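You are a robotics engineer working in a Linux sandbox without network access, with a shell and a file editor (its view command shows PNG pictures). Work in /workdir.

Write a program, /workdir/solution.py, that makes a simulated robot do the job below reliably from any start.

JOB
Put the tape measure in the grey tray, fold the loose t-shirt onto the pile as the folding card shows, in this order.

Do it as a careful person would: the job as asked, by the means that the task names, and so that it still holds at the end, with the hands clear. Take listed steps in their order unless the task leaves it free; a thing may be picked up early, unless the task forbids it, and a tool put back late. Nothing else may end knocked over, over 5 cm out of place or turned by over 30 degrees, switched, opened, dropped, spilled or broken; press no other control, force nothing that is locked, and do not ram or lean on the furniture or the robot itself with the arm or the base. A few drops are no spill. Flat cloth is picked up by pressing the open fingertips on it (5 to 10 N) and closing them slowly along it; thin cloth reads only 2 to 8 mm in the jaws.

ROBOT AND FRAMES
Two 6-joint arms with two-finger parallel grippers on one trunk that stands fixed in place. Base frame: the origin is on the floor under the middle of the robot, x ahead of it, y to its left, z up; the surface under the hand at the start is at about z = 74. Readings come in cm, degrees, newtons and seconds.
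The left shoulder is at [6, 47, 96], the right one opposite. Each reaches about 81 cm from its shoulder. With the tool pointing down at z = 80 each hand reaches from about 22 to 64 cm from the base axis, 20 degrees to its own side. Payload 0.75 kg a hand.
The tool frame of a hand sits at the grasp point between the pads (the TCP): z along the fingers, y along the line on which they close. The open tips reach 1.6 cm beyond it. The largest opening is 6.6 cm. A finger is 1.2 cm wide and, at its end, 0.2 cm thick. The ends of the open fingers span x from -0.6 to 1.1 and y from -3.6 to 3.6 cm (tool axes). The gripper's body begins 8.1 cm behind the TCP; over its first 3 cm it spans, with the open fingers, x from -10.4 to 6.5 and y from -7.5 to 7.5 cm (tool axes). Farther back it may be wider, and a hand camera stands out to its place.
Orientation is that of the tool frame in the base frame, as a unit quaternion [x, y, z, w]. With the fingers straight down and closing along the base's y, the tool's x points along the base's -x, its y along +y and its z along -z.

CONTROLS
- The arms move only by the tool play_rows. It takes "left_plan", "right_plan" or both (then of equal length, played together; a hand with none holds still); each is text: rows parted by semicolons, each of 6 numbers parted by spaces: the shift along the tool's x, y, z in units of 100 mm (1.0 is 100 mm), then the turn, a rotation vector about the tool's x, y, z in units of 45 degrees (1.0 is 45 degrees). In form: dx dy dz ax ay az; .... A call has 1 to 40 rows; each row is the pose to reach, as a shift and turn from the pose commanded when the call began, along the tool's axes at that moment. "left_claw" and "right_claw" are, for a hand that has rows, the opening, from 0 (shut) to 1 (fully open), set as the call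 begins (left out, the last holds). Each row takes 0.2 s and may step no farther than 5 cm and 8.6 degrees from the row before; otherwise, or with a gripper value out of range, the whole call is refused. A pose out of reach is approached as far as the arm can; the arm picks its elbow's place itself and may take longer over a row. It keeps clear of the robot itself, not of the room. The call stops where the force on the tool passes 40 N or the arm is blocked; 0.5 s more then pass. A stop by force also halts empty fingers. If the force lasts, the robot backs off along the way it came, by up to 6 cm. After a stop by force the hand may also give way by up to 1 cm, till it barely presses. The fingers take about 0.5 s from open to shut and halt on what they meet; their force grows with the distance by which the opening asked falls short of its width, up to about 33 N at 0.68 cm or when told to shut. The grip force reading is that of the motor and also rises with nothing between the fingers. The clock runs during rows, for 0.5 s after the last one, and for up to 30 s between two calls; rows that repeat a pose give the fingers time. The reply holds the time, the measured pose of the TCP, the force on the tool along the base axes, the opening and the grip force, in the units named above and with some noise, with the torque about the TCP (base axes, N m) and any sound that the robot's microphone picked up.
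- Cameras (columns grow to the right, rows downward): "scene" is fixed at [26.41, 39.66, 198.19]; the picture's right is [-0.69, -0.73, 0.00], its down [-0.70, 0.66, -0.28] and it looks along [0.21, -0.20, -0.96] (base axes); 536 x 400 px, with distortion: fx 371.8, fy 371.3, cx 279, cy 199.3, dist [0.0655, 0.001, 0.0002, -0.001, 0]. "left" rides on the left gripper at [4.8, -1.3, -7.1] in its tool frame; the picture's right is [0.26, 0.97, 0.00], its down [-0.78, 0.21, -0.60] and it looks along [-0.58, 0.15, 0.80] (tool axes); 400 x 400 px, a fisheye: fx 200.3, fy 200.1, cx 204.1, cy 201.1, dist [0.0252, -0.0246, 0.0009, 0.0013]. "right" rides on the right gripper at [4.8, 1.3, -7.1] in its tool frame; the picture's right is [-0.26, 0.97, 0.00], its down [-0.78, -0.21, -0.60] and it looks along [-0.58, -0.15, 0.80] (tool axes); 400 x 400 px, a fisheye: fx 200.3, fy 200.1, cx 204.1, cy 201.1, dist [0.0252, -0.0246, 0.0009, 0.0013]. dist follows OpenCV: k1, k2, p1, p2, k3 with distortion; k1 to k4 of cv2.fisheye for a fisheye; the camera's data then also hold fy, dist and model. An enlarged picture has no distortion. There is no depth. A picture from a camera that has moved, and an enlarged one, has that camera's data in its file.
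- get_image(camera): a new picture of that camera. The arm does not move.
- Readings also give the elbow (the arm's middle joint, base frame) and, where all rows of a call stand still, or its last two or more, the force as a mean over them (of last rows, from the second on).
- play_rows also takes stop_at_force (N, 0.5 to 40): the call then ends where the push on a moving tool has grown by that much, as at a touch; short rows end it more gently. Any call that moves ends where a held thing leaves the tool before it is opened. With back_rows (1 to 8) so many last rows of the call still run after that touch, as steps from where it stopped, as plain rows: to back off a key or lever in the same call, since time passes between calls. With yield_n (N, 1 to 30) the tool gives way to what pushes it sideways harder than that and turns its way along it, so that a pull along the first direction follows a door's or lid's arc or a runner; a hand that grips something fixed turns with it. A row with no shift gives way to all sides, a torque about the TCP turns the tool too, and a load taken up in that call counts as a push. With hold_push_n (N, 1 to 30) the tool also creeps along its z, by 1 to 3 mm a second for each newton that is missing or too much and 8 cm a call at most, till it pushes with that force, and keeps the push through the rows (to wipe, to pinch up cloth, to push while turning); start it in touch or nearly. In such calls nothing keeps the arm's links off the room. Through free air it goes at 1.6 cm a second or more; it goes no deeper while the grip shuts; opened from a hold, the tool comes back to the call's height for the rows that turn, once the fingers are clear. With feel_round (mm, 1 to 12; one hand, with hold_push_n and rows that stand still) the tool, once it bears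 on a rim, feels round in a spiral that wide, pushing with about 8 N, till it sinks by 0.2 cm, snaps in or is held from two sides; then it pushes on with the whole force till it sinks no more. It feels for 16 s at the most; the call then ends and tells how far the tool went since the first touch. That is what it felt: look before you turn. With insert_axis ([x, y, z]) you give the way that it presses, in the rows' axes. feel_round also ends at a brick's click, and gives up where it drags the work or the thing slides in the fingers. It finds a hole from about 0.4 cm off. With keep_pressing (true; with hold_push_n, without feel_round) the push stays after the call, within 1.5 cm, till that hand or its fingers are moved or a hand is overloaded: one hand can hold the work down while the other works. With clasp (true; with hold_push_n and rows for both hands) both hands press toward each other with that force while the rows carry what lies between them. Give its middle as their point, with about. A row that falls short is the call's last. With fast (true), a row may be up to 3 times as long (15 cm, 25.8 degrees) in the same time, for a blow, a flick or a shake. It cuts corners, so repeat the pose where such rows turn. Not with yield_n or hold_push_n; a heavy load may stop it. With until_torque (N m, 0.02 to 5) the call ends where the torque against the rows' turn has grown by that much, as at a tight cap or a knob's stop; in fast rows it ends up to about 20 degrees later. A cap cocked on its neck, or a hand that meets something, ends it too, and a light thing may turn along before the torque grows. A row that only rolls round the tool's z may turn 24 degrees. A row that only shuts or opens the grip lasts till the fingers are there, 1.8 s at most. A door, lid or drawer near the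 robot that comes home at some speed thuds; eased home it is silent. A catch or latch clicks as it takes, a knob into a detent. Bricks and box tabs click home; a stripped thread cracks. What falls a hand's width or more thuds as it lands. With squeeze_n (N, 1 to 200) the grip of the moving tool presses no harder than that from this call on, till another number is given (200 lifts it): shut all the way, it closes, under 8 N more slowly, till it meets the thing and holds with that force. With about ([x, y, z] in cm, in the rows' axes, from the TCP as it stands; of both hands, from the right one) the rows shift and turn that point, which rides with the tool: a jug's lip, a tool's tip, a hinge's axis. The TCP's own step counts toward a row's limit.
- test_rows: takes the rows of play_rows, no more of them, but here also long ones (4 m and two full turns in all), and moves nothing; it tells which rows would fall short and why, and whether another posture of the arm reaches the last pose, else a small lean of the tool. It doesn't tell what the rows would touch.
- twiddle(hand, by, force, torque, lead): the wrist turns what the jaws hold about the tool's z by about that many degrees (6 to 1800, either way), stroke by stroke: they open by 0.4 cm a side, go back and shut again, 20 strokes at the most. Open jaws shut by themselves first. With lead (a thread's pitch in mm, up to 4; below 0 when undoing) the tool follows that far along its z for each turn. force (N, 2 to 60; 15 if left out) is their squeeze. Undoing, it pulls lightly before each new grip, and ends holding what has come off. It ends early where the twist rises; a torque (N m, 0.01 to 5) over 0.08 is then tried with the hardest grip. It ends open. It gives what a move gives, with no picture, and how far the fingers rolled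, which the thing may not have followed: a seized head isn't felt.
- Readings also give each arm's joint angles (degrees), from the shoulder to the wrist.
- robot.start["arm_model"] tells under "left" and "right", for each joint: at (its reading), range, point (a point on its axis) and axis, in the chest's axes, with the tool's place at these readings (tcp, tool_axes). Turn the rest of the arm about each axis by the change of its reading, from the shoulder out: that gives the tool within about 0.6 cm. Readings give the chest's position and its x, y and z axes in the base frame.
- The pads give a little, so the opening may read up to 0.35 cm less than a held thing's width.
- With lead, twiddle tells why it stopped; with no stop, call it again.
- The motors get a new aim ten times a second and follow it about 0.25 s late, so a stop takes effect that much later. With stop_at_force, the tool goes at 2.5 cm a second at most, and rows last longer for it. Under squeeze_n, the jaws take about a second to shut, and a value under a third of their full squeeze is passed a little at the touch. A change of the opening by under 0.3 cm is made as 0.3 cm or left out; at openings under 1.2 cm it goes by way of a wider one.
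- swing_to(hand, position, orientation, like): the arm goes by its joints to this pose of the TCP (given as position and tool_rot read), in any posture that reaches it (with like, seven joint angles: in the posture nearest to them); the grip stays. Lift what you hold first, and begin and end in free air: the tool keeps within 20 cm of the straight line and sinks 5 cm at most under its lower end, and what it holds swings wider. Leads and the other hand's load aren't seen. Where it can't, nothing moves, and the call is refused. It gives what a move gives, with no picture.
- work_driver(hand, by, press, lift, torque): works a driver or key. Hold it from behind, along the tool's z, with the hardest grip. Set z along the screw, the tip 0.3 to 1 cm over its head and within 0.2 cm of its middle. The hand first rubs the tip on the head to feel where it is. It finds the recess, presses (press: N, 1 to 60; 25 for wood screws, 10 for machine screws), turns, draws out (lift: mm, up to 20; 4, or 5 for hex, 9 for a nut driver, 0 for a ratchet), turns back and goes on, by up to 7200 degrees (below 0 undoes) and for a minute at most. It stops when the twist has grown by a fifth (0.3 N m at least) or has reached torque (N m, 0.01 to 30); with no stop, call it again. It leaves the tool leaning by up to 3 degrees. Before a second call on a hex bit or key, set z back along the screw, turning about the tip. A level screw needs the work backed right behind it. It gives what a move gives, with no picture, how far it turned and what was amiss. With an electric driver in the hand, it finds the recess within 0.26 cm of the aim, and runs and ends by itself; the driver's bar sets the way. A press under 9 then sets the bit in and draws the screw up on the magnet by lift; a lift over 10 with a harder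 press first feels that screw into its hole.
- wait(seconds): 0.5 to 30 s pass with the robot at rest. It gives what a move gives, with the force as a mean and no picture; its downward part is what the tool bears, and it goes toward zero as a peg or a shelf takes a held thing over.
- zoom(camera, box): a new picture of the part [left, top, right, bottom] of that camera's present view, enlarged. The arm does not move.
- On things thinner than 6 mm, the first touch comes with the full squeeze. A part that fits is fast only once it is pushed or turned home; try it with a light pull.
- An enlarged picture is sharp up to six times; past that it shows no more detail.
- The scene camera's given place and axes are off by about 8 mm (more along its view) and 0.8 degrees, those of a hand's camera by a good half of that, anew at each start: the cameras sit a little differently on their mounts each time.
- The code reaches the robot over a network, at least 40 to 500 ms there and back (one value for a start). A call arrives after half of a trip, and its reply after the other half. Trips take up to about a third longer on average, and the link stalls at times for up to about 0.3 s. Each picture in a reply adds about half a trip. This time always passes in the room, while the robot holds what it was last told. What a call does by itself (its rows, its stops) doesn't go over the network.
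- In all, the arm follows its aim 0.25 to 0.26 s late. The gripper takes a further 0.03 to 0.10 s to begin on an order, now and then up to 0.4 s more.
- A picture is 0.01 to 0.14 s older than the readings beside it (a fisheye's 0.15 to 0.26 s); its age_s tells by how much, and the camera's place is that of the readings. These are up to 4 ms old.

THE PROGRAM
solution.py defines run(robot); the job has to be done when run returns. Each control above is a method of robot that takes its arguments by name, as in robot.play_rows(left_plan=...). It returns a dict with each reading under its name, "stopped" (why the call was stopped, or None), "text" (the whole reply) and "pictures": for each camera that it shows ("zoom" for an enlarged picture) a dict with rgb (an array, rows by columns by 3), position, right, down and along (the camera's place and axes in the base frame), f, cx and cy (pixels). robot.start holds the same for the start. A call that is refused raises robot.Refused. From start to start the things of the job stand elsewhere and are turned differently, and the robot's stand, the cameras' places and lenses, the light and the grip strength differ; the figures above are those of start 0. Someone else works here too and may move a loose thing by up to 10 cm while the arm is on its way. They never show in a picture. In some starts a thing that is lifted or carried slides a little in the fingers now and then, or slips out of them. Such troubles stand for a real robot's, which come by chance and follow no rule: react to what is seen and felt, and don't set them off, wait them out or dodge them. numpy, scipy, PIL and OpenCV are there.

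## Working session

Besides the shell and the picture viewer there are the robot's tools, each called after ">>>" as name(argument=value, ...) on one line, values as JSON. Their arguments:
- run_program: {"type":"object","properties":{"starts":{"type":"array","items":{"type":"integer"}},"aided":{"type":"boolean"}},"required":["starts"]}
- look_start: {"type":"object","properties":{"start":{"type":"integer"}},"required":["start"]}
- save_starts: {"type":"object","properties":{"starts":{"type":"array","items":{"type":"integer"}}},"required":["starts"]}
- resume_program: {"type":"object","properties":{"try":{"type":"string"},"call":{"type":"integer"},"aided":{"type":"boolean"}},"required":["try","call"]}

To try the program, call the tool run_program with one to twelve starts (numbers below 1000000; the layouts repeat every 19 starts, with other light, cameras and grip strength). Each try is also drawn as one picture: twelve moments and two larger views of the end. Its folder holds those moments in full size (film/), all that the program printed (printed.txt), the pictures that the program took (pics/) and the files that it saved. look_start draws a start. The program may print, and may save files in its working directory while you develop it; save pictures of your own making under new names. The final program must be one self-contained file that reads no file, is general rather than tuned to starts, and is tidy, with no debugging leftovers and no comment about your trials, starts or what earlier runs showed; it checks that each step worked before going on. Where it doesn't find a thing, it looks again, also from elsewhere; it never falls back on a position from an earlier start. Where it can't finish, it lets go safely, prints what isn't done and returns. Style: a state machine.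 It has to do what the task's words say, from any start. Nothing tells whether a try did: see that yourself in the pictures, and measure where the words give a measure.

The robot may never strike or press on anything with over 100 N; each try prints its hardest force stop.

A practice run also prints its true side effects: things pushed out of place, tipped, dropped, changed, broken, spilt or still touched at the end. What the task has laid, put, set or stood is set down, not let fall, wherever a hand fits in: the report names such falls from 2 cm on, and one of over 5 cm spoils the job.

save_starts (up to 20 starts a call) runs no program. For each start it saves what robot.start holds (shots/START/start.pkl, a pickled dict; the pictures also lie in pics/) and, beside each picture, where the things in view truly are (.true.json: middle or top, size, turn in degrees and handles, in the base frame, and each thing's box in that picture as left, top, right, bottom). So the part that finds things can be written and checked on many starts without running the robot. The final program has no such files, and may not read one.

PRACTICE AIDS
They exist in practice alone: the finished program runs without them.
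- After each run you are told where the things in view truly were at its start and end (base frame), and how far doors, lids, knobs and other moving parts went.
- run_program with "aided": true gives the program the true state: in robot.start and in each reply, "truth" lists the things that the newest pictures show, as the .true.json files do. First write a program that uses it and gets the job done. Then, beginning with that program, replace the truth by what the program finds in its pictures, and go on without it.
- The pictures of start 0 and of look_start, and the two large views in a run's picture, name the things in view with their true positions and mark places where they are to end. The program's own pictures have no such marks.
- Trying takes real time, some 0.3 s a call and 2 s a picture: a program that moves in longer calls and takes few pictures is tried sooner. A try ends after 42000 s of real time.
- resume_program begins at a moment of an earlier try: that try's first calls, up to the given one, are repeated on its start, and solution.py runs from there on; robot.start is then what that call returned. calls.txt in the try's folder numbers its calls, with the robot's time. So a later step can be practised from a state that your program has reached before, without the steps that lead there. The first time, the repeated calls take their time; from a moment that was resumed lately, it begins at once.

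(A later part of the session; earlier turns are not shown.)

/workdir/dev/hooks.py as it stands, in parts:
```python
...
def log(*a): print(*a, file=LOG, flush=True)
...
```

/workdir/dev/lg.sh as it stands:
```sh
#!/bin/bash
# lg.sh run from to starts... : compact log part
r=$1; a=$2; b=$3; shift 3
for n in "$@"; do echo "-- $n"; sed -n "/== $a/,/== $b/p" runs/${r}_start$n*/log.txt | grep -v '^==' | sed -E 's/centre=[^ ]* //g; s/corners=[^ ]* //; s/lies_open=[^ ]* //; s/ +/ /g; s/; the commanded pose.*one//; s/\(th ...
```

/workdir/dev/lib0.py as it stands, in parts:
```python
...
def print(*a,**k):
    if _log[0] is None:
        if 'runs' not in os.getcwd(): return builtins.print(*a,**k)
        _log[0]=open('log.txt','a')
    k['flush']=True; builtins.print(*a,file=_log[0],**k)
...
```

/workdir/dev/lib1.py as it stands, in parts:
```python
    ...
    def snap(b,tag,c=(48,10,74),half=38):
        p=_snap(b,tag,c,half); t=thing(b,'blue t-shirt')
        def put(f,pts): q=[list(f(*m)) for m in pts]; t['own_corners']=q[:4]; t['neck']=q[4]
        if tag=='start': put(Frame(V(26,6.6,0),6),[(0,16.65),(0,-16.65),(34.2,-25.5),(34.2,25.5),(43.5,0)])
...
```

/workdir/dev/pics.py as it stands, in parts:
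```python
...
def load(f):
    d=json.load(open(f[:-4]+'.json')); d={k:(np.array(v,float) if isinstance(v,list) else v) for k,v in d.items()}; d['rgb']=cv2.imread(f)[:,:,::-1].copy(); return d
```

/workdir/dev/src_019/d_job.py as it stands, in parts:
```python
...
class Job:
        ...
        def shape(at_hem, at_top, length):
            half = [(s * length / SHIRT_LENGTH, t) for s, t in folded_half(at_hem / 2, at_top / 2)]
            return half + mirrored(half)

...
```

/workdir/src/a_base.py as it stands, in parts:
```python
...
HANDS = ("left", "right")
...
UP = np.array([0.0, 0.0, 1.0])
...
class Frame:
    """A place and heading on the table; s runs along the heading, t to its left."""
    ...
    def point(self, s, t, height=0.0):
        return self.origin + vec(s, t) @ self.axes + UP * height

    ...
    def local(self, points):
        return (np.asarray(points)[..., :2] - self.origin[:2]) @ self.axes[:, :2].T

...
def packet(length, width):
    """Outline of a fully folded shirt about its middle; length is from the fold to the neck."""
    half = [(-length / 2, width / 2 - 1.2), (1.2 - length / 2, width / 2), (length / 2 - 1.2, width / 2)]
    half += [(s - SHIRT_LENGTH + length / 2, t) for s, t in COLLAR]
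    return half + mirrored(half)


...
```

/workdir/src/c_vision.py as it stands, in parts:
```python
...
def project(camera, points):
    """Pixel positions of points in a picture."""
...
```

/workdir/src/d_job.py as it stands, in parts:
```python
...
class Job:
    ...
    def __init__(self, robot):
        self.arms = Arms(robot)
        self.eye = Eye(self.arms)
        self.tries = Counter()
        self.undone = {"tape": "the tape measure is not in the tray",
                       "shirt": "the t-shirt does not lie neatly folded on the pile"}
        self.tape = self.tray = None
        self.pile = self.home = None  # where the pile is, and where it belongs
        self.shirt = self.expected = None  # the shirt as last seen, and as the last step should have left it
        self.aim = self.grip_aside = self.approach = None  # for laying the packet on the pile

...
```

>>> run_program(starts=[31,32,33,34,35,36,37,38,39,40,41,42], aided=true)

```text
start 31: the program ran to its end; ended at 253 s after 147 calls; force stops 1, the hardest at 45 N; side effects: none; picture: runs/020_start31/film.png
truly, at the start (base frame, cm): tape measure middle [34.1, -13.6, 74.9], turned -41.0 degrees; works tray top [44.3, -25.5, 74.4], turned -70.0 degrees; blue t-shirt middle [49.1, 9.0, 74.2], its own corners (two of the hem, then the upper outer ends) [[24.3, 23.2, 74.2], [27.8, -9.9, 74.2], [63.2, -14.9, 74.3], [57.9, 35.3, 74.3]], the middle of its top edge [69.3, 11.2, 74.2], 100% lying open; grey tray middle [44.3, -25.5, 75.0], turned -70.0 degrees
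truly, at the end (base frame, cm): tape measure middle [44.3, -25.6, 75.3], turned 29.0 degrees; works tray top [44.3, -25.5, 74.4], turned -70.0 degrees; blue t-shirt middle [42.5, 50.5, 79.6], its own corners (two of the hem, then the upper outer ends) [[52.1, 53.7, 79.7], [48.6, 41.7, 78.9], [51.1, 51.5, 79.4], [47.7, 45.1, 80.4]], the middle of its top edge [53.3, 48.4, 78.3], 27% lying open; folded blue t-shirt middle [44.3, 49.5, 77.1], turned -100.0 degrees; folded blue t-shirt middle [44.4, 48.4, 75.0], turned -100.0 degrees; grey tray middle [44.3, -25.5, 75.0], turned -70.0 degrees
Done.

start 32: the program ran to its end; ended at 227 s after 126 calls; force stops 0; side effects: none; picture: runs/020_start32/film.png
truly, at the start (base frame, cm): tape measure middle [28.7, -18.5, 74.9], turned -78.0 degrees; works tray top [48.2, -28.9, 74.4], turned -59.0 degrees; blue t-shirt middle [49.1, 9.0, 74.2], its own corners (two of the hem, then the upper outer ends) [[24.3, 23.2, 74.2], [27.8, -9.9, 74.2], [63.2, -14.9, 74.3], [57.9, 35.3, 74.3]], the middle of its top edge [69.3, 11.2, 74.2], 100% lying open; grey tray middle [48.2, -28.9, 75.0], turned -59.0 degrees
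truly, at the end (base frame, cm): tape measure middle [48.6, -29.0, 75.3], turned -19.0 degrees; works tray top [48.2, -28.9, 74.4], turned -59.0 degrees; blue t-shirt middle [42.6, 48.4, 80.0], its own corners (two of the hem, then the upper outer ends) [[50.0, 53.1, 78.5], [49.7, 45.7, 78.9], [48.0, 55.7, 80.1], [48.5, 42.5, 81.6]], the middle of its top edge [53.5, 46.2, 78.4], 23% lying open; folded blue t-shirt middle [45.1, 48.0, 77.1], turned -85.0 degrees; folded blue t-shirt middle [45.0, 48.3, 75.0], turned -86.0 degrees; grey tray middle [48.2, -28.9, 75.0], turned -59.0 degrees
Stopped in lay_packet: the right hand cannot reach [ 55.  16. 100.]
Not done: the t-shirt does not lie neatly folded on the pile

start 33: the program ran to its end; ended at 217 s after 131 calls; force stops 0; side effects: none; picture: runs/020_start33/film.png
truly, at the start (base frame, cm): tape measure middle [30.6, -15.7, 74.9], turned -79.0 degrees; works tray top [43.6, -26.7, 74.4], turned -72.0 degrees; blue t-shirt middle [49.1, 9.0, 74.2], its own corners (two of the hem, then the upper outer ends) [[24.3, 23.2, 74.2], [27.8, -9.9, 74.2], [63.2, -14.9, 74.3], [57.9, 35.3, 74.3]], the middle of its top edge [69.3, 11.2, 74.2], 100% lying open; grey tray middle [43.6, -26.7, 75.0], turned -72.0 degrees
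truly, at the end (base frame, cm): tape measure middle [43.8, -26.8, 75.3], turned -21.0 degrees; works tray top [43.6, -26.7, 74.4], turned -72.0 degrees; blue t-shirt middle [38.9, 47.2, 79.5], its own corners (two of the hem, then the upper outer ends) [[48.7, 51.5, 78.9], [47.0, 39.1, 78.6], [44.6, 52.8, 79.6], [45.6, 43.8, 80.2]], the middle of its top edge [49.4, 44.7, 78.3], 27% lying open; grey tray middle [43.6, -26.7, 75.0], turned -72.0 degrees; folded blue t-shirt middle [40.3, 46.7, 77.1], turned -97.0 degrees; folded blue t-shirt middle [40.6, 45.8, 75.0], turned -97.0 degrees
Done.

start 34: the program ran to its end; ended at 223 s after 132 calls; force stops 1, the hardest at 40 N; side effects: none; picture: runs/020_start34/film.png
truly, at the start (base frame, cm): tape measure middle [29.8, -14.2, 74.9], turned -65.0 degrees; works tray top [42.2, -30.0, 74.4], turned -126.0 degrees; blue t-shirt middle [49.1, 9.0, 74.2], its own corners (two of the hem, then the upper outer ends) [[24.3, 23.2, 74.2], [27.8, -9.9, 74.2], [63.2, -14.9, 74.3], [57.9, 35.3, 74.3]], the middle of its top edge [69.3, 11.2, 74.2], 100% lying open; grey tray middle [42.2, -30.0, 75.0], turned -126.0 degrees
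truly, at the end (base frame, cm): tape measure middle [42.6, -30.2, 75.3], turned -48.0 degrees; works tray top [42.2, -30.0, 74.4], turned -126.0 degrees; blue t-shirt middle [49.3, 47.1, 79.5], its own corners (two of the hem, then the upper outer ends) [[55.3, 58.4, 76.7], [55.1, 40.6, 78.9], [55.7, 53.3, 78.3], [56.3, 42.2, 81.1]], the middle of its top edge [60.7, 48.3, 78.3], 28% lying open; folded blue t-shirt middle [50.2, 46.6, 77.1], turned -81.0 degrees; folded blue t-shirt middle [50.1, 47.1, 75.0], turned -81.0 degrees; grey tray middle [42.2, -30.0, 75.0], turned -126.0 degrees
Done.

start 35: the program ran to its end; ended at 244 s after 132 calls; force stops 1, the hardest at 40 N; side effects: none; picture: runs/020_start35/film.png
truly, at the start (base frame, cm): tape measure middle [34.4, -14.0, 74.9], turned -44.0 degrees; works tray top [33.7, -26.7, 74.4], turned -79.0 degrees; blue t-shirt middle [49.1, 9.0, 74.2], its own corners (two of the hem, then the upper outer ends) [[24.3, 23.2, 74.2], [27.8, -9.9, 74.2], [63.2, -14.9, 74.3], [57.9, 35.3, 74.3]], the middle of its top edge [69.3, 11.2, 74.2], 100% lying open; grey tray middle [33.7, -26.7, 75.0], turned -79.0 degrees
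truly, at the end (base frame, cm): tape measure middle [33.5, -26.8, 75.3], turned -121.0 degrees; works tray top [33.7, -26.7, 74.4], turned -79.0 degrees; blue t-shirt middle [44.6, 49.6, 79.6], its own corners (two of the hem, then the upper outer ends) [[51.4, 56.0, 80.2], [54.0, 43.5, 79.1], [49.1, 54.6, 79.9], [51.8, 45.3, 80.6]], the middle of its top edge [55.1, 53.3, 78.3], 28% lying open; folded blue t-shirt middle [46.2, 49.9, 77.1], turned -70.0 degrees; folded blue t-shirt middle [46.2, 49.9, 75.0], turned -72.0 degrees; grey tray middle [33.7, -26.7, 75.0], turned -79.0 degrees
Done.

start 36: the program ran to its end; ended at 229 s after 131 calls; force stops 0; side effects: none; picture: runs/020_start36/film.png
truly, at the start (base frame, cm): tape measure middle [31.1, -20.7, 74.9], turned -89.0 degrees; works tray top [42.4, -27.5, 74.4], turned -63.0 degrees; blue t-shirt middle [49.1, 9.0, 74.2], its own corners (two of the hem, then the upper outer ends) [[24.3, 23.2, 74.2], [27.8, -9.9, 74.2], [63.2, -14.9, 74.3], [57.9, 35.3, 74.3]], the middle of its top edge [69.3, 11.2, 74.2], 100% lying open; grey tray middle [42.4, -27.5, 75.0], turned -63.0 degrees
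truly, at the end (base frame, cm): tape measure middle [42.7, -27.7, 75.3], turned -30.0 degrees; works tray top [42.4, -27.5, 74.4], turned -63.0 degrees; blue t-shirt middle [36.8, 48.3, 79.5], its own corners (two of the hem, then the upper outer ends) [[45.9, 52.8, 79.1], [43.4, 40.4, 78.3], [44.1, 52.2, 79.6], [43.3, 42.7, 81.1]], the middle of its top edge [48.3, 48.9, 78.3], 28% lying open; folded blue t-shirt middle [38.4, 48.6, 77.1], turned -85.0 degrees; folded blue t-shirt middle [38.7, 48.8, 75.0], turned -85.0 degrees; grey tray middle [42.4, -27.5, 75.0], turned -63.0 degrees
Done.

start 37: the program ran to its end; ended at 223 s after 132 calls; force stops 1, the hardest at 40 N; side effects: none; picture: runs/020_start37/film.png
truly, at the start (base frame, cm): tape measure middle [31.7, -23.5, 74.9], turned -62.0 degrees; works tray top [48.3, -25.2, 74.4], turned -83.0 degrees; blue t-shirt middle [49.1, 9.1, 74.2], its own corners (two of the hem, then the upper outer ends) [[24.3, 23.2, 74.2], [27.8, -9.9, 74.2], [63.2, -14.8, 74.3], [57.9, 35.4, 74.3]], the middle of its top edge [69.3, 11.2, 74.2], 100% lying open; grey tray middle [48.3, -25.2, 75.0], turned -83.0 degrees
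truly, at the end (base frame, cm): tape measure middle [48.3, -25.1, 75.3], turned -49.0 degrees; works tray top [48.3, -25.2, 74.4], turned -83.0 degrees; blue t-shirt middle [47.0, 47.1, 79.5], its own corners (two of the hem, then the upper outer ends) [[55.7, 53.2, 79.5], [55.6, 40.1, 78.8], [51.8, 51.4, 79.6], [53.9, 42.9, 80.0]], the middle of its top edge [58.3, 46.9, 78.3], 28% lying open; folded blue t-shirt middle [48.1, 46.8, 77.1], turned -88.0 degrees; folded blue t-shirt middle [48.3, 46.6, 75.0], turned -89.0 degrees; grey tray middle [48.3, -25.2, 75.0], turned -83.0 degrees
Done.

start 38: the program ran to its end; ended at 258 s after 138 calls; force stops 0; side effects: none; picture: runs/020_start38/film.png
truly, at the start (base frame, cm): tape measure middle [29.2, -17.6, 74.9], turned -51.0 degrees; works tray top [40.9, -30.4, 74.4], turned -58.0 degrees; blue t-shirt middle [49.1, 9.0, 74.2], its own corners (two of the hem, then the upper outer ends) [[24.3, 23.2, 74.2], [27.8, -9.9, 74.2], [63.2, -14.9, 74.3], [57.9, 35.3, 74.3]], the middle of its top edge [69.3, 11.2, 74.2], 100% lying open; grey tray middle [40.9, -30.4, 75.0], turned -58.0 degrees
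truly, at the end (base frame, cm): tape measure middle [40.7, -30.7, 75.3], turned 29.0 degrees; works tray top [40.9, -30.4, 74.4], turned -58.0 degrees; blue t-shirt middle [40.2, 45.8, 79.7], its own corners (two of the hem, then the upper outer ends) [[49.0, 49.5, 79.3], [47.5, 38.5, 78.8], [47.3, 51.2, 80.1], [46.0, 41.0, 81.2]], the middle of its top edge [51.5, 45.4, 78.4], 26% lying open; grey tray middle [40.9, -30.4, 75.0], turned -58.0 degrees; folded blue t-shirt middle [41.7, 46.2, 77.1], turned -86.0 degrees; folded blue t-shirt middle [42.2, 46.2, 75.0], turned -86.0 degrees
Done.

start 39: the program ran to its end; ended at 262 s after 138 calls; force stops 0; side effects: none; picture: runs/020_start39/film.png
truly, at the start (base frame, cm): tape measure middle [36.0, -22.0, 74.9], turned -80.0 degrees; works tray top [45.8, -24.9, 74.4], turned -93.0 degrees; blue t-shirt middle [49.1, 9.0, 74.2], its own corners (two of the hem, then the upper outer ends) [[24.3, 23.2, 74.2], [27.8, -9.9, 74.2], [63.2, -14.9, 74.3], [57.9, 35.3, 74.3]], the middle of its top edge [69.3, 11.2, 74.2], 100% lying open; grey tray middle [45.8, -24.9, 75.0], turned -93.0 degrees
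truly, at the end (base frame, cm): tape measure middle [45.7, -24.8, 75.3], turned -63.0 degrees; works tray top [45.8, -24.9, 74.4], turned -93.0 degrees; blue t-shirt middle [38.2, 47.9, 79.7], its own corners (two of the hem, then the upper outer ends) [[47.4, 53.9, 78.7], [46.6, 40.5, 79.2], [43.5, 51.6, 79.7], [44.1, 42.8, 81.1]], the middle of its top edge [48.5, 48.5, 78.4], 26% lying open; grey tray middle [45.8, -24.9, 75.0], turned -93.0 degrees; folded blue t-shirt middle [39.7, 47.9, 77.1], turned -82.0 degrees
Done.

start 40: the program ran to its end; ended at 266 s after 138 calls; force stops 0; side effects: none; picture: runs/020_start40/film.png
truly, at the start (base frame, cm): tape measure middle [35.6, -25.0, 74.9], turned -83.0 degrees; works tray top [47.1, -25.8, 74.4], turned -68.0 degrees; blue t-shirt middle [49.1, 9.0, 74.2], its own corners (two of the hem, then the upper outer ends) [[24.3, 23.2, 74.2], [27.8, -9.9, 74.2], [63.2, -14.9, 74.3], [57.9, 35.3, 74.3]], the middle of its top edge [69.3, 11.2, 74.2], 100% lying open; grey tray middle [47.1, -25.8, 75.0], turned -68.0 degrees
truly, at the end (base frame, cm): tape measure middle [47.6, -25.7, 75.3], turned -57.0 degrees; works tray top [47.1, -25.8, 74.4], turned -68.0 degrees; blue t-shirt middle [38.0, 44.5, 79.6], its own corners (two of the hem, then the upper outer ends) [[47.7, 49.8, 78.6], [46.3, 36.7, 78.9], [42.8, 48.4, 80.3], [42.8, 38.3, 80.3]], the middle of its top edge [49.2, 43.4, 78.3], 26% lying open; grey tray middle [47.1, -25.8, 75.0], turned -68.0 degrees; folded blue t-shirt middle [39.7, 44.5, 77.1], turned -91.0 degrees; folded blue t-shirt middle [39.9, 44.1, 75.0], turned -92.0 degrees
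Done.

start 41: the program ran to its end; ended at 273 s after 136 calls; force stops 0; side effects: none; picture: runs/020_start41/film.png
truly, at the start (base frame, cm): tape measure middle [30.3, -22.2, 74.9], turned -56.0 degrees; works tray top [49.6, -28.9, 74.4], turned -79.0 degrees; blue t-shirt middle [49.1, 9.0, 74.2], its own corners (two of the hem, then the upper outer ends) [[24.3, 23.2, 74.2], [27.8, -9.9, 74.2], [63.2, -14.9, 74.3], [57.9, 35.3, 74.3]], the middle of its top edge [69.3, 11.2, 74.2], 100% lying open; grey tray middle [49.6, -28.9, 75.0], turned -79.0 degrees
truly, at the end (base frame, cm): tape measure middle [50.4, -29.1, 75.3], turned -45.0 degrees; works tray top [49.6, -28.9, 74.4], turned -79.0 degrees; blue t-shirt middle [42.9, 49.4, 79.8], its own corners (two of the hem, then the upper outer ends) [[50.1, 53.7, 79.3], [48.4, 44.0, 78.3], [48.4, 55.1, 79.8], [49.3, 42.3, 80.3]], the middle of its top edge [55.1, 46.9, 78.3], 26% lying open; folded blue t-shirt middle [44.9, 48.8, 77.1], turned -96.0 degrees; folded blue t-shirt middle [44.7, 48.1, 75.0], turned -96.0 degrees; grey tray middle [49.6, -28.9, 75.0], turned -79.0 degrees
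Stopped in lay_packet: the right hand cannot reach [ 55.  12. 103.]
Not done: the t-shirt does not lie neatly folded on the pile

start 42: the program ran to its end; ended at 224 s after 132 calls; force stops 0; side effects: none; picture: runs/020_start42/film.png
truly, at the start (base frame, cm): tape measure middle [36.2, -20.1, 74.9], turned -60.0 degrees; works tray top [47.7, -25.5, 74.4], turned -70.0 degrees; blue t-shirt middle [49.1, 9.1, 74.2], its own corners (two of the hem, then the upper outer ends) [[24.3, 23.2, 74.2], [27.8, -9.9, 74.2], [63.2, -14.8, 74.3], [57.9, 35.4, 74.3]], the middle of its top edge [69.3, 11.2, 74.2], 100% lying open; grey tray middle [47.7, -25.5, 75.0], turned -70.0 degrees
truly, at the end (base frame, cm): tape measure middle [48.3, -25.3, 75.3], turned -14.0 degrees; works tray top [47.7, -25.5, 74.4], turned -70.0 degrees; blue t-shirt middle [40.2, 49.7, 79.6], its own corners (two of the hem, then the upper outer ends) [[47.6, 54.8, 79.9], [49.8, 44.7, 79.1], [46.3, 54.1, 78.8], [47.5, 48.3, 80.3]], the middle of its top edge [51.3, 52.8, 78.3], 29% lying open; folded blue t-shirt middle [40.8, 50.0, 77.1], turned -76.0 degrees; folded blue t-shirt middle [40.9, 50.5, 75.0], turned -77.0 degrees
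Done.
```

```bash
cd /workdir; python3 dev/final.py 020; for n in 31 32 33 34 35 36 37 38 39 40 41 42; do echo "-- $n $(grep -E 'neck \[|GIVE|no truth' runs/020_start$n/log.txt | tr -s ' ' | tr '\n' ';') $(sed -n '/== lift_packet/,/== lay/p' runs/020_start$n/log.txt | grep -E 'pinched' | grep -oE 'w[0-9.]+' | tr '\n' ' ')"; done; grep -h "^  !" runs/020_*/log.txt | cut -c1-130; tail -qn1 runs/020_*/log.txt | tr '\n' ';'
```

```text
-- 31  neck [10.6 -0. ] top 82.1 askew -0.1; neck [10.7 -1.3] top 81.9 askew -3.7; w0.7 w0.61 
-- 32  neck [11.3 -3.7] top 82.4 askew -10.9; GIVE UP the right hand cannot reach [ 55. 16. 100.]; w0.59 w0.62 
-- 33  neck [10.9 0.1] top 81.9 askew 0.3; neck [11.2 -0.9] top 81.7 askew -2.6; w0.62 w0.67 
-- 34  neck [12.8 -1. ] top 81.9 askew -2.8; neck [12.7 -1.5] top 82.2 askew -4.4; w0.55 w0.47 
-- 35  neck [11. 0.2] top 82.2 askew 0.5; neck [11.1 -0.8] top 81.9 askew -2.4; w0.73 w0.7 
-- 36  neck [11.2 1.2] top 82.7 askew 3.6; neck [11.3 -0.9] top 82.1 askew -2.6; w0.57 w0.69 
-- 37  neck [10.9 -0.1] top 82.1 askew -0.2; neck [11. -1.4] top 81.9 askew -4.1; w0.71 w0.76 
-- 38  neck [10.6 0.4] top 82.1 askew 1.1; neck [10. -0.9] top 82.3 askew -2.8; w0.62 w0.7 
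-- 39  neck [9.6 0.5] top 81.9 askew 1.4; neck [ 9.4 -0.4] top 81.8 askew -1.3; w0.59 w0.67 
-- 40  neck [11.1 1.2] top 82.0 askew 3.7; neck [10.9 -0.6] top 82.3 askew -1.7; w0.62 w0.7 
-- 41  neck [11.3 -1.3] top 81.9 askew -3.9; GIVE UP the right hand cannot reach [ 55. 12. 103.]; w0.6 w0.7 
-- 42  neck [12.3 -0.2] top 81.8 askew -0.6; neck [12. -0.5] top 82.0 askew -1.4; w0.51 w0.61 
  ! #56 play_rows stopped in row 1 (right hand): the force on the tool passed its limit at 45 N (the readings are from after the s
  ! #113 play_rows left hand out of reach, approached as far as the arm can: row 2 (row 2: joint 6 at its end (1 is at the shoulde
  ! #114 play_rows stopped in row 2 (left hand): the force on the tool changed by as much as was asked; the commanded pose now lie
  ! #115 play_rows left hand out of reach, approached as far as the arm can: row 2 (row 2: joint 6 at its end (1 is at the shoulde
  ! #44 play_rows stopped in row 1 (right hand): the force on the tool passed its limit at 40 N (the readings are from after the s
  ! #44 play_rows stopped in row 1 (right hand): the force on the tool passed its limit at 40 N (the readings are from after the s
  ! #44 play_rows stopped in row 1 (right hand): the force on the tool passed its limit at 40 N (the readings are from after the s
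  ! #123 play_rows stopped in row 3 (left hand): the force on the tool changed by as much as was asked; the commanded pose now lie
  ! #124 play_rows stopped in row 2 (left hand): the force on the tool changed by as much as was asked; the commanded pose now lie
  ! #125 play_rows stopped in row 2 (left hand): the force on the tool changed by as much as was asked; the commanded pose now lie
  ! #43 play_rows right hand out of reach, approached as far as the arm can: row 3 (row 3: joint 2 at its end (1 is at the shoulde
end {} 253.1 3174;end {'shirt': 'the t-shirt does not lie neatly folded on the pile'} 226.4 3127;end {} 216.6 2863;end {} 223.1 3059;end {} 243.7 3111;end {} 228.7 3162;end {} 222.6 3078;end {} 257.6 3246;end {} 261.1 3265;end {} 265.3 3206;end {'shirt': 'the t-shirt does not lie neatly folded on the pile'} 272.6 3294;end {} 224.2 2863;
```

View /tmp/m.png

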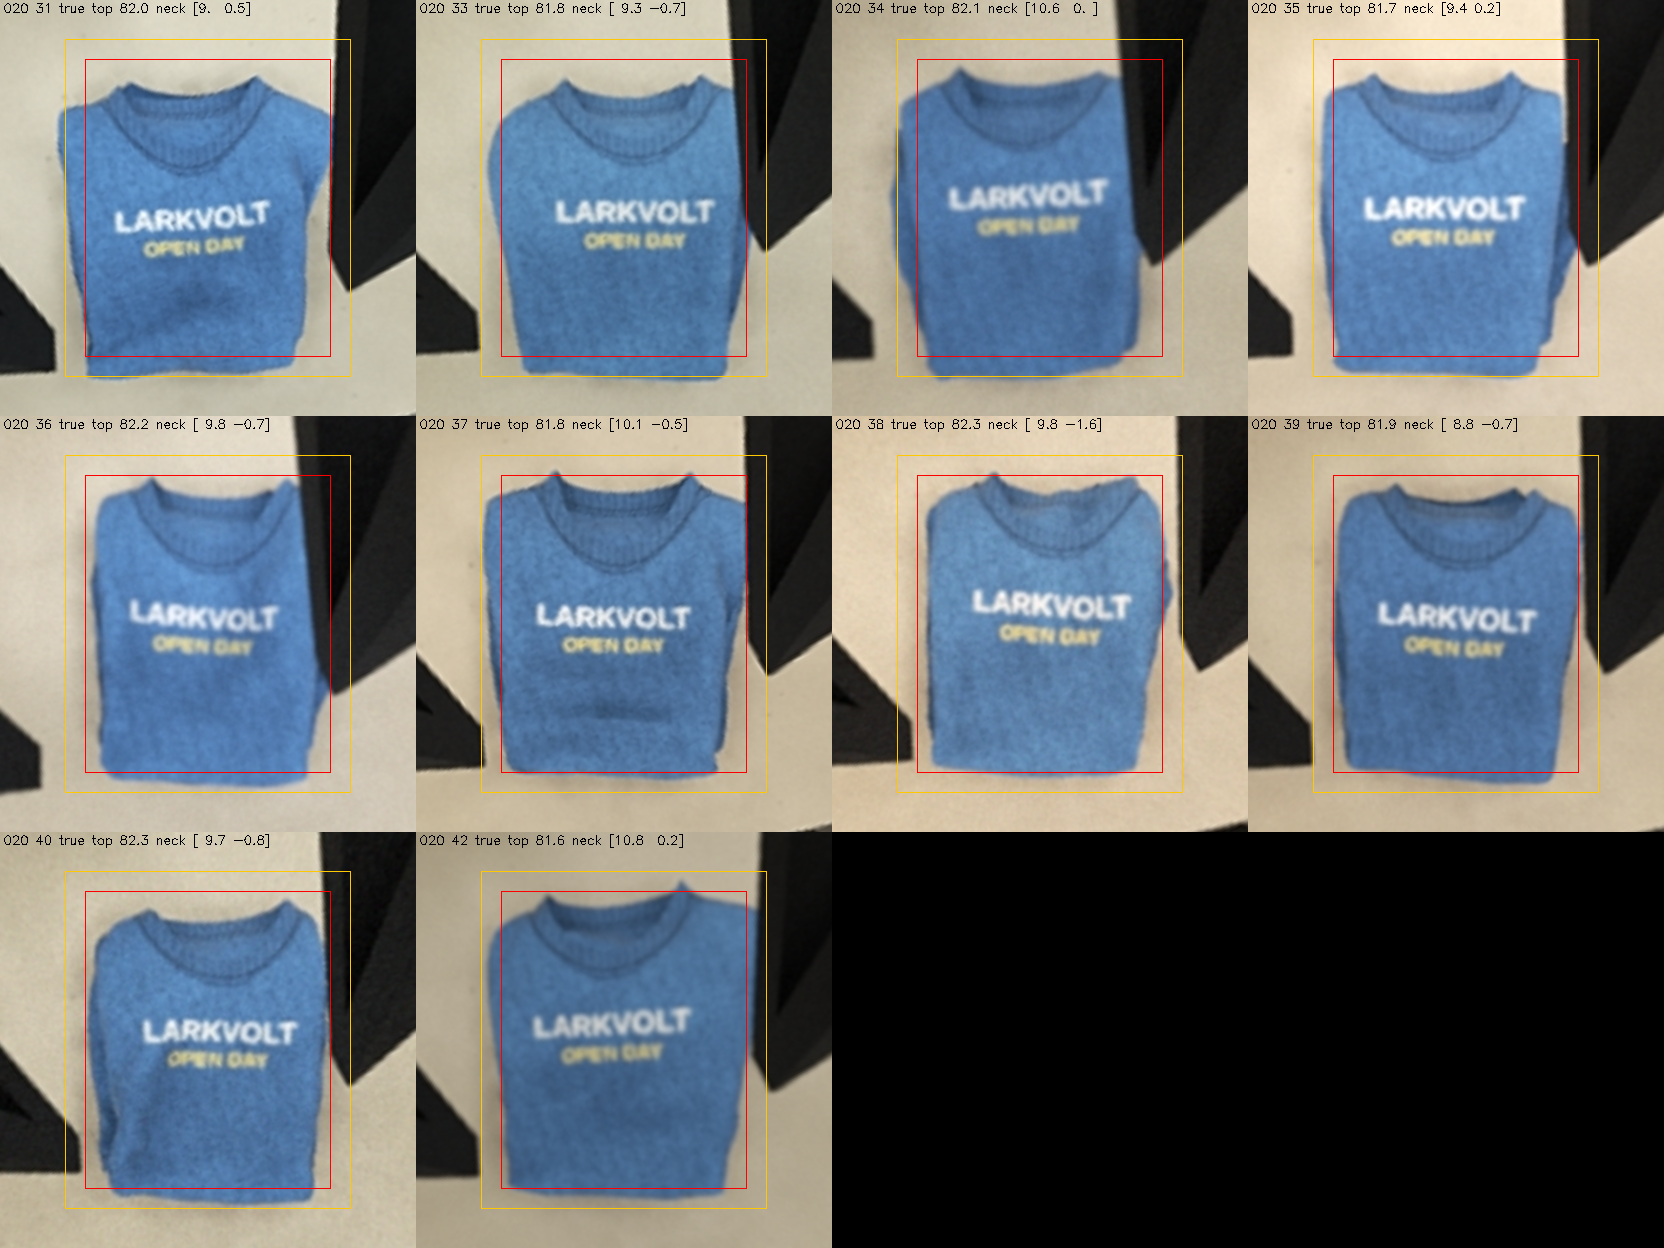

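```bash
cd /workdir; python3 - <<'E'
import pickle,cv2,numpy as np
ims=[]
for n in (31,32,36,39):
    D=pickle.load(open(f'runs/020_start{n}/h_laid1.pkl','rb'))
    ims.append(np.vstack([D[h]['pic']['rgb'][:,:,::-1] for h in('left','right')]))
cv2.imwrite('/tmp/m.png',np.hstack(ims))
E
cat > dev/pilefit.py <<'E'
import sys,glob,pickle
exec(''.join(open(f'/workdir/src/{f}.py').read() for f in('a_base','b_arms','c_vision')))
np.set_printoptions(precision=1,suppress=True,linewidth=200)
for d in sorted(glob.glob('runs/020_*')):
    for f in sorted(glob.glob(d+'/v*_fetch_pile.pkl'))[-1:]:
        D=pickle.load(open(f,'rb')); P=sorted([t for t in D['truth'] if t['name']=='folded blue t-shirt'],key=lambda t:-t['centre'][2])
        H=pickle.load(open(d+'/h_laid1.pkl','rb')); seen=Frame(*H['pile']['F'])
        Q=[t for h in HANDS for t in H[h]['truth'] or [] if t['name']=='folded blue t-shirt']
        S=pickle.load(open(d+'/v99_stacked.pkl','rb'))['truth'] if glob.glob(d+'/v99_stacked.pkl') else []
        S=[t for t in S or [] if t['name']=='folded blue t-shirt']
        v=seen.origin-D['pic']['position']
        fm=lambda L:[(seen.local(t['centre']).round(1).tolist(),round(t['yaw']+90-seen.heading)) for t in L]
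        print(d[-2:],'view',(v[:2]@seen.axes[:,:2].T/-v[2]).round(2),'before',fm(P),'laid',fm(Q[:1]),'after',fm(S))
E
python3 dev/pilefit.py
```

```text
31 view [0.6 1. ] before [] laid [([1.9, -1.7], 0)] after [([1.9, -1.7], 0), ([1.6, -1.5], -2)]
32 view [0.6 1.2] before [] laid [([1.4, -1.0], 0)] after []
33 view [ 0.2 -0.1] before [] laid [([1.9, -0.2], 0)] after [([1.9, -0.2], 0), ([1.6, 0.1], -3)]
34 view [0.7 1.1] before [] laid [([2.2, -1.5], 0)] after [([2.2, -1.5], 0), ([1.9, -1.2], -3)]
35 view [0.2 0.7] before [] laid [([1.8, -1.2], 1)] after [([1.8, -1.2], 1), ([1.6, -1.2], -2)]
36 view [0.5 1. ] before [] laid [([0.9, -0.4], 1)] after [([0.9, -0.4], 1), ([0.8, -0.4], -2)]
37 view [0.4 0.7] before [] laid [([0.9, -1.1], 0)] after [([0.9, -1.1], 0), ([0.7, -1.0], -2)]
38 view [ 0.6 -0.3] before [] laid [([0.4, 0.2], 2)] after [([0.4, 0.2], 2), ([0.2, 0.5], -1)]
39 view [ 0.2 -0.1] before [] laid [([0.8, -0.0], 1)] after [([0.8, -0.0], 1), ([0.5, 0.1], -2)]
40 view [ 0.2 -0.1] before [] laid [([1.5, 0.0], 0)] after [([1.5, 0.0], 0), ([1.4, 0.2], -2)]
41 view [0.4 0.7] before [] laid [([1.2, -0.8], 1)] after []
42 view [0.1 1.4] before [] laid [([1.3, -1.2], 3)] after [([1.3, -1.2], 3), ([1.1, -1.2], 1)]
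```

View /tmp/m.png

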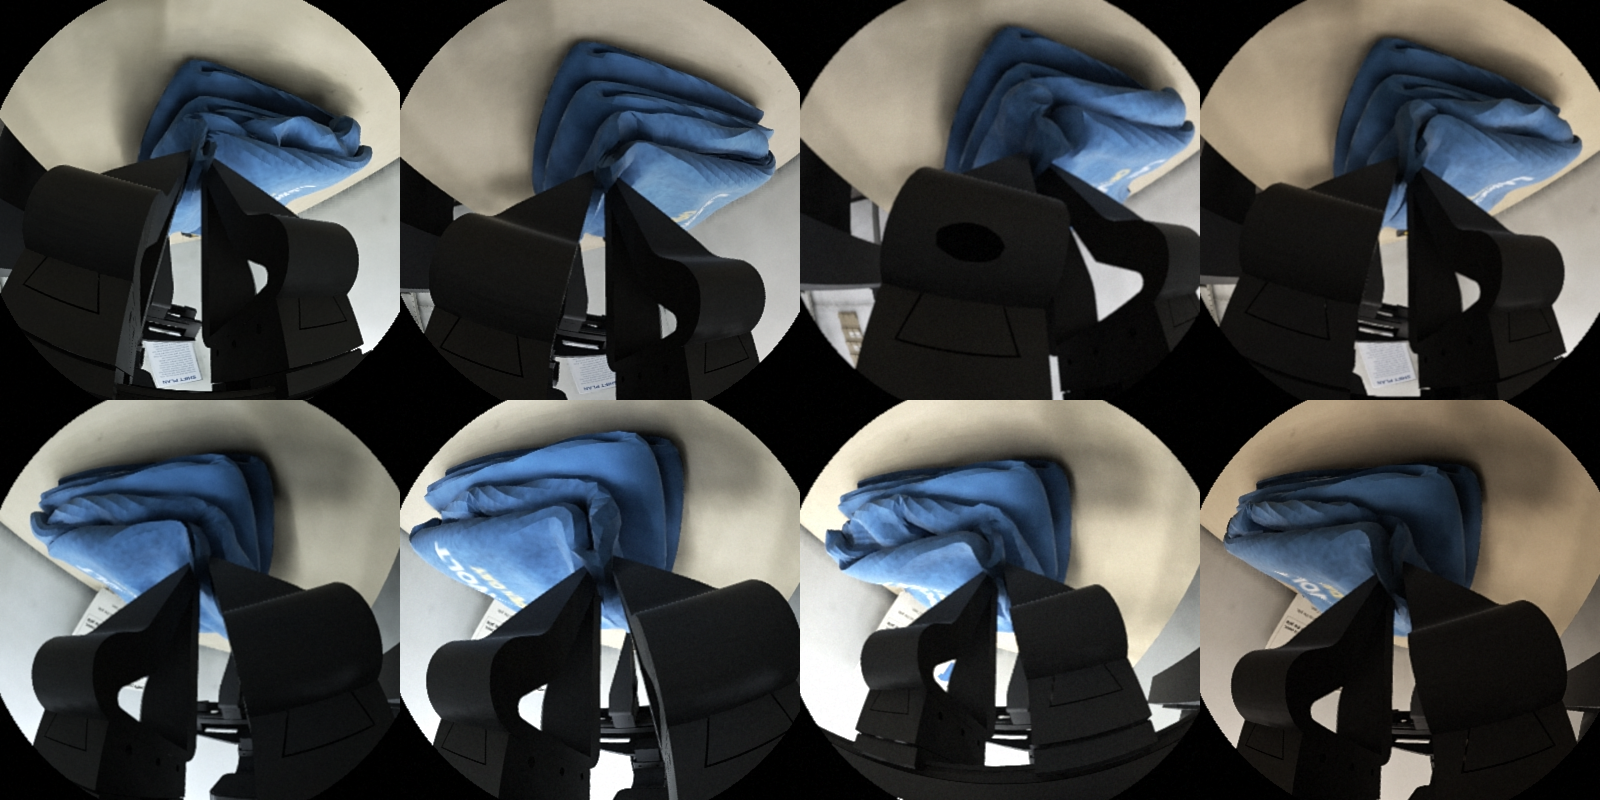

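```bash
cd /workdir; cat > dev/packets.py <<'E'
"""packets.py run [starts]: the packet as seen before lifting, in its seen frame, with the fitted outline and the true neck"""
import sys,glob,pickle,os
exec(''.join(open(f'/workdir/src/{f}.py').read() for f in('a_base','b_arms','c_vision')))
k=11; ims=[]
for d in sorted(glob.glob(f'runs/{sys.argv[1]}_*')):
    n=d.split('start')[1]
    if len(sys.argv)>2 and n not in sys.argv[2:]: continue
    try: D=pickle.load(open(sorted(glob.glob(d+'/v*_lift_packet.pkl'))[0],'rb')); S=pickle.load(open(sorted(glob.glob(d+'/s*_lay_packet.pkl'))[0],'rb'))
    except IndexError: continue
    o,h,_,sizes,th,edge=S['job']['shirt']['C']; F=Frame(o,h); fold=Frame(*S['job']['approach'][0][0]['F']); a=S['job']['grip_aside']
    s,t=np.meshgrid(np.arange(-15,15,1/k),np.arange(-14,14,1/k),indexing='ij')
    im=cv2.remap(D['pic']['rgb'],project(D['pic'],F.origin+np.dstack([s,t])@F.axes+UP*th/2).astype(np.float32),None,cv2.INTER_CUBIC)[:,:,::-1].copy()
    px=lambda p:(int((p[1]+14)*k),int((p[0]+15)*k))
    cv2.polylines(im,[np.array([px(p) for p in packet(*sizes)])],True,(0,0,255))
    for sd in(-1,1): cv2.circle(im,px(F.local(fold.point(0,sd*a))),3,(0,255,255),-1)
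    T=[t for t in D['truth'] if t['name']=='blue t-shirt'][0]; cv2.circle(im,px(F.local(T['neck'])),3,(0,255,0),-1)
    for c in T.get('own_corners',T['corners'])[:2]: cv2.circle(im,px(F.local(c)),3,(255,0,255),-1)
    cv2.putText(im,f"{n} top {T['top_z']} h {h:.0f} {sizes.round(1)}",(3,12),0,.42,(0,0,0)); ims.append(im)
C=int(os.environ.get('C',6))
while len(ims)%C: ims.append(np.zeros_like(ims[0]))
cv2.imwrite('/tmp/m.png',np.vstack([np.hstack(ims[i:i+C]) for i in range(0,len(ims),C)]))
E
python3 dev/packets.py 020; for n in 32 36 41 33; do grep -E "calibrated|joints" runs/020_start$n/log.txt | cut -c1-110 | sed 's/|.*//'; W=130 dev/lg.sh 020 lift_packet check_stack $n | head -5; done
```

```text
  #18 calibrated 0.2 
  joints {l:[ 0.9  0.1 -0.5 -1.4  1.9 -4. ] r:[ 0.2 -0.1  0.4 -0.  -1.7 -3.8]}
-- 32
 seen [33.1 -6.7 74. ] 180.2 [18.9 17.2] | top_z=79.1 neck=[21.4,-9.7,74.2]
 #106 pressed | l [42.4 -3. 75. ] F[-6 9 13] w4.9 | r [ 41.9 -11.1 75.2] F[-4 -5 13] w4.88
 #107 closed | l [42.2 -3.4 75.1] F[-6 5 9] w0.59 | r [ 41.9 -10.8 75.2] F[-2 -2 10] w0.62
 #107 pinched -9.5 4.2 | l [42.2 -3.4 75.1] F[-6 5 9] w0.59 | r [ 41.9 -10.8 75.2] F[-2 -2 10] w0.62
  #18 calibrated 0.2 
  joints {l:[-0.7 -0.  -0.5  0.6 -0.8 -1.8] r:[-0.2  0.3 -0.2 -0.8  1.3  2.6]}
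-- 36
 seen [32.9 -6.8 74. ] 179.9 [20.3 17.3] | top_z=79.8 neck=[22.4,-7.2,74.2]
 #106 pressed | l [43. -2.9 75.2] F[-2 6 12] w4.92 | r [ 42.5 -11.7 75.2] F[-2 -3 11] w4.92
 #107 closed | l [43. -3.3 75.2] F[ 4 -2 10] w0.57 | r [ 42.5 -11.4 75.4] F[-3 -3 10] w0.69
 #107 pinched -10.3 4.4 | l [43. -3.3 75.2] F[ 4 -2 10] w0.57 | r [ 42.5 -11.4 75.4] F[-3 -3 10] w0.69
  #18 calibrated 0.2 
  joints {l:[ 0.   0.  -0.4 -0.5  0.3 -4.4] r:[-0.9 -0.3  0.6  3.4 -0.7  5.1]}
-- 41
 seen [32.9 -7.1 74. ] 177.6 [21.4 16.6] | top_z=78.4 neck=[22.3,-6.6,74.2]
 #116 pressed | l [43.6 -2.8 75.1] F[-4 7 10] w4.94 | r [ 42.8 -12.5 75.2] F[-1 -2 11] w4.91
 #117 closed | l [43.3 -3.2 75.1] F[-7 6 10] w0.6 | r [ 42.8 -12.3 75.2] F[ 2 2 10] w0.7
 #117 pinched -10.8 5.0 | l [43.3 -3.2 75.1] F[-7 6 10] w0.6 | r [ 42.8 -12.3 75.2] F[ 2 2 10] w0.7
  #18 calibrated 0.2 
  joints {l:[-0.5  0.  -0.2  0.   1.4 -0.9] r:[-0.1 -0.3  0.4  2.9 -0.4  0.9]}
-- 33
 seen [33.4 -7.1 74. ] 178.9 [20.2 17.8] | top_z=77.9 neck=[23.7,-7.0,74.2]
 #106 pressed | l [43.6 -2.1 75.2] F[-1 4 12] w4.92 | r [ 42.7 -12.2 75.3] F[-2 -4 11] w4.92
 #107 closed | l [43.3 -2.6 75.2] F[ 4 -3 11] w0.62 | r [ 42.7 -11.9 75.4] F[-5 -2 10] w0.67
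 #107 pinched -10.1 5.3 | l [43.3 -2.6 75.2] F[ 4 -3 11] w0.62 | r [ 42.7 -11.9 75.4] F[-5 -2 10] w0.67
```

View /tmp/m.png

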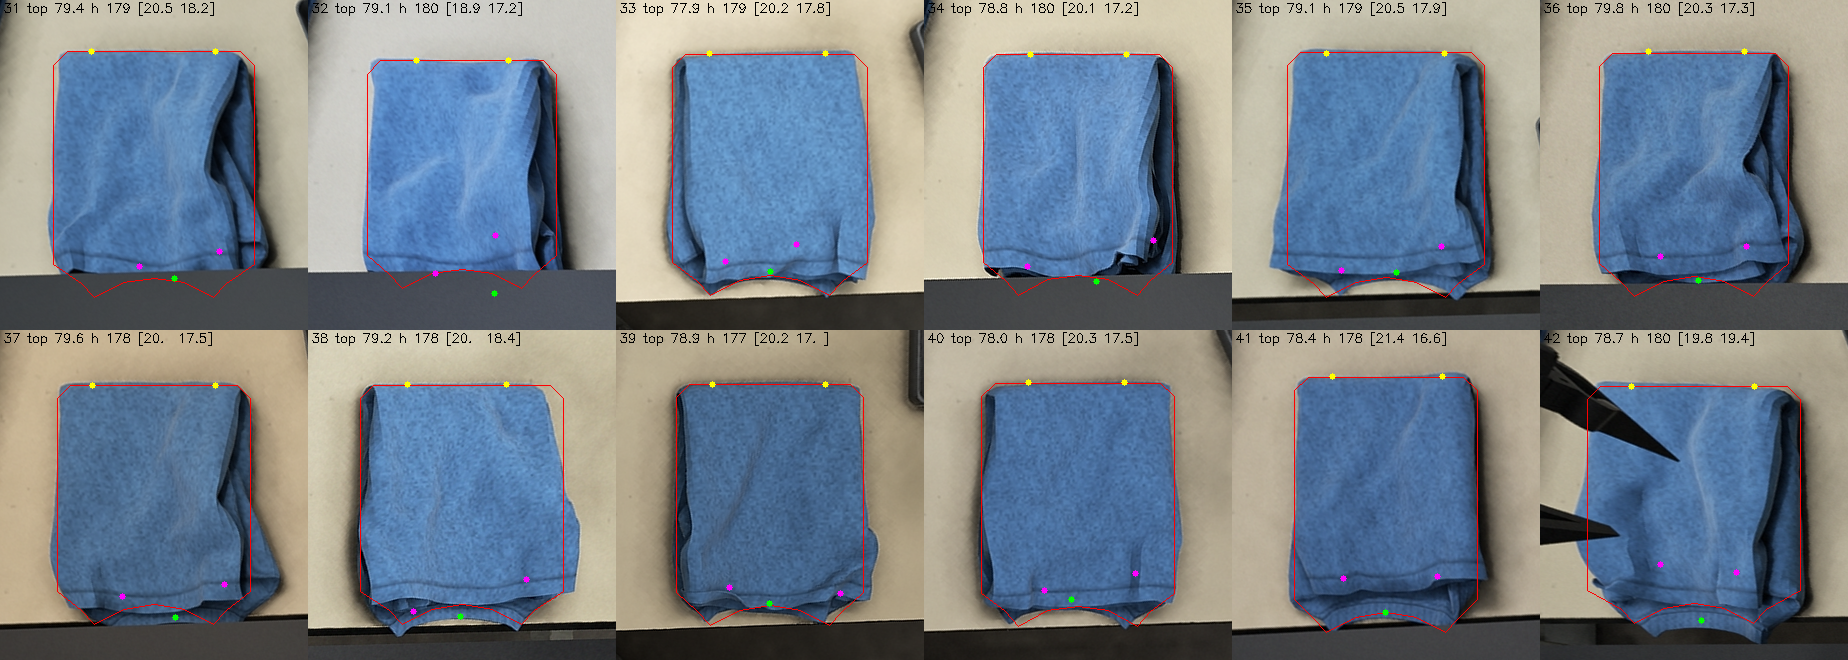

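```bash
cd /workdir; cat > dev/seen.py <<'E'
import sys,glob,re,pickle
exec(open('/workdir/src/a_base.py').read())
np.set_printoptions(precision=1,suppress=True,linewidth=200)
for d in sorted(glob.glob(f'runs/{sys.argv[1]}_*')):
    out=[]; st=''
    for l in open(d+'/log.txt'):
        if l.startswith('=='): st=l.split()[1]
        m=re.match(r'\s+seen \[(.*?)\] (\S+) \[(.*?)\].*neck=\[(.*?)\]',l)
        if m and st not in('lift_packet',):
            F=Frame(np.array(m[1].split(),float),float(m[2])); sz=np.array(m[3].split(),float); n=F.local(np.array(m[4].split(','),float))
            ref=43.5 if len(sz)==2 and sz[0]<12 else sz[2] if len(sz)==3 else sz[0]/2
            out.append(f"{st[:7]} {sz} n{(n-(ref,0))}")
    print(d[-2:],' | '.join(out))
E
python3 dev/seen.py 020; C=6 python3 dev/top.py 020 fold_near_side 28 74 -22 36 75.2 5.5 >/dev/null; cp /tmp/m.png /tmp/m1.png;  C=12 python3 dev/top.py 020 swing_strip:-1 17 68 -14 14 75.2 5.7; python3 - <<'E'
import cv2,numpy as np
a,b=cv2.imread('/tmp/m1.png'),cv2.imread('/tmp/m.png'); w=max(a.shape[1],b.shape[1])
cv2.imwrite('/tmp/m.png',np.vstack([np.pad(x,((0,0),(0,w-x.shape[1]),(0,0))) for x in(a,b)]))
E
```

```text
31 spread_ [7.3 9.5] n[-1.1 -0.2] | fold_ne [14.2 17.5 41.8] n[-0.4  0.3] | swing_s [14.2 17.  41.8] n[0.6 1.5] | fold_he [20.5 18.4] n[0.1 1.9] | shift_p [20.4 18.2] n[0.2 2. ]
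32 spread_ [ 7.6 10.2] n[-0.3 -0.1] | fold_ne [14.  15.8 41.7] n[0.4 1.6] | swing_s [13.7 15.4 41.7] n[0.9 2. ] | fold_he [19.9 17.7] n[1.3 3.1] | shift_p [19.5 17.3] n[1.6 3.1]
33 spread_ [6.8 9.4] n[-0.7 -0.5] | fold_ne [13.9 16.8 42.1] n[-0.4  0.4] | swing_s [13.5 16.9 41.4] n[-0.3  1.2] | fold_he [20.2 17.7] n[-0.5  0.3] | shift_p [20.2 17.8] n[-0.4  0.1]
34 spread_ [8.1 9.5] n[-1.4 -1.2] | fold_ne [15.3 15.9 42.2] n[-0.4  0. ] | swing_s [15.3 15.3 42.2] n[-0.1  1.4] | fold_he [20.5 17.5] n[0.1 1.7] | shift_p [20.1 17.2] n[0.5 1.7]
35 spread_ [5.6 9.7] n[-2.4 -1.5] | fold_ne [13.1 16.9 41.3] n[-0.4 -0.3] | swing_s [13.3 16.9 41.8] n[-0.4  0.7] | fold_he [20.3 18.1] n[-0.5  1.2] | shift_p [20.5 17.9] n[-0.5  1. ]
36 spread_ [6.1 8.7] n[0.3 0.5] | fold_ne [13.9 16.2 42.3] n[1.1 0.8] | swing_s [14.2 15.8 42.3] n[ 0.  -0.1] | fold_he [20.3 17.6] n[0.3 0.4] | shift_p [20.6 17.3] n[0.1 0.5]
37 spread_ [6.9 9.1] n[-0.2  0.9] | fold_ne [13.8 16.8 42.4] n[0.5 1. ] | swing_s [13.7 16.7 41.7] n[1.3 0.8] | fold_he [19.9 17.7] n[1.3 2.1] | shift_p [20.  17.5] n[1.1 1.9]
38 spread_ [6.9 9.2] n[0.2 0.8] | fold_ne [14.2 16.3 42.5] n[0.7 1.8] | swing_s [13.9 16.7 41.6] n[0.9 0.4] | fold_he [20.1 18.4] n[ 0.9 -0.1] | shift_p [20.1 18.3] n[ 1.  -0.1]
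39 spread_ [6.4 8.4] n[-0.3  0.5] | fold_ne [14.7 16.5 42.1] n[0.4 0.7] | swing_s [14.7 16.6 42.1] n[-0.5  0.4] | fold_he [20.5 16.9] n[-0.7 -0.2] | shift_p [20.3 17. ] n[-0.3 -0.1]
40 spread_ [7.4 8.2] n[-0.5 -0.4] | fold_ne [14.4 16.2 42.2] n[ 0.1 -0.2] | swing_s [14.2 16.7 41.4] n[-0.2 -0. ] | fold_he [20.4 17.3] n[-0.8 -0.7] | shift_p [20.2 17.5] n[-0.6 -0.7]
41 spread_ [6.1 8.9] n[-0.1  0.5] | fold_ne [13.5 16.7 41.4] n[0.5 0.7] | swing_s [13.3 16.5 41.4] n[0.5 0.6] | fold_he [21.4 16.5] n[ 0. -0.] | shift_p [21.1 16.5] n[ 0.3 -0. ]
42 spread_ [7.4 9.1] n[-0.1  1.1] | fold_ne [14.2 17.9 42.3] n[0.8 0.9] | swing_s [14.6 18.4 41.1] n[1.  1.3] | fold_he [19.5 19.7] n[1.9 1.3] | shift_p [19.6 19.5] n[1.7 1. ]
```

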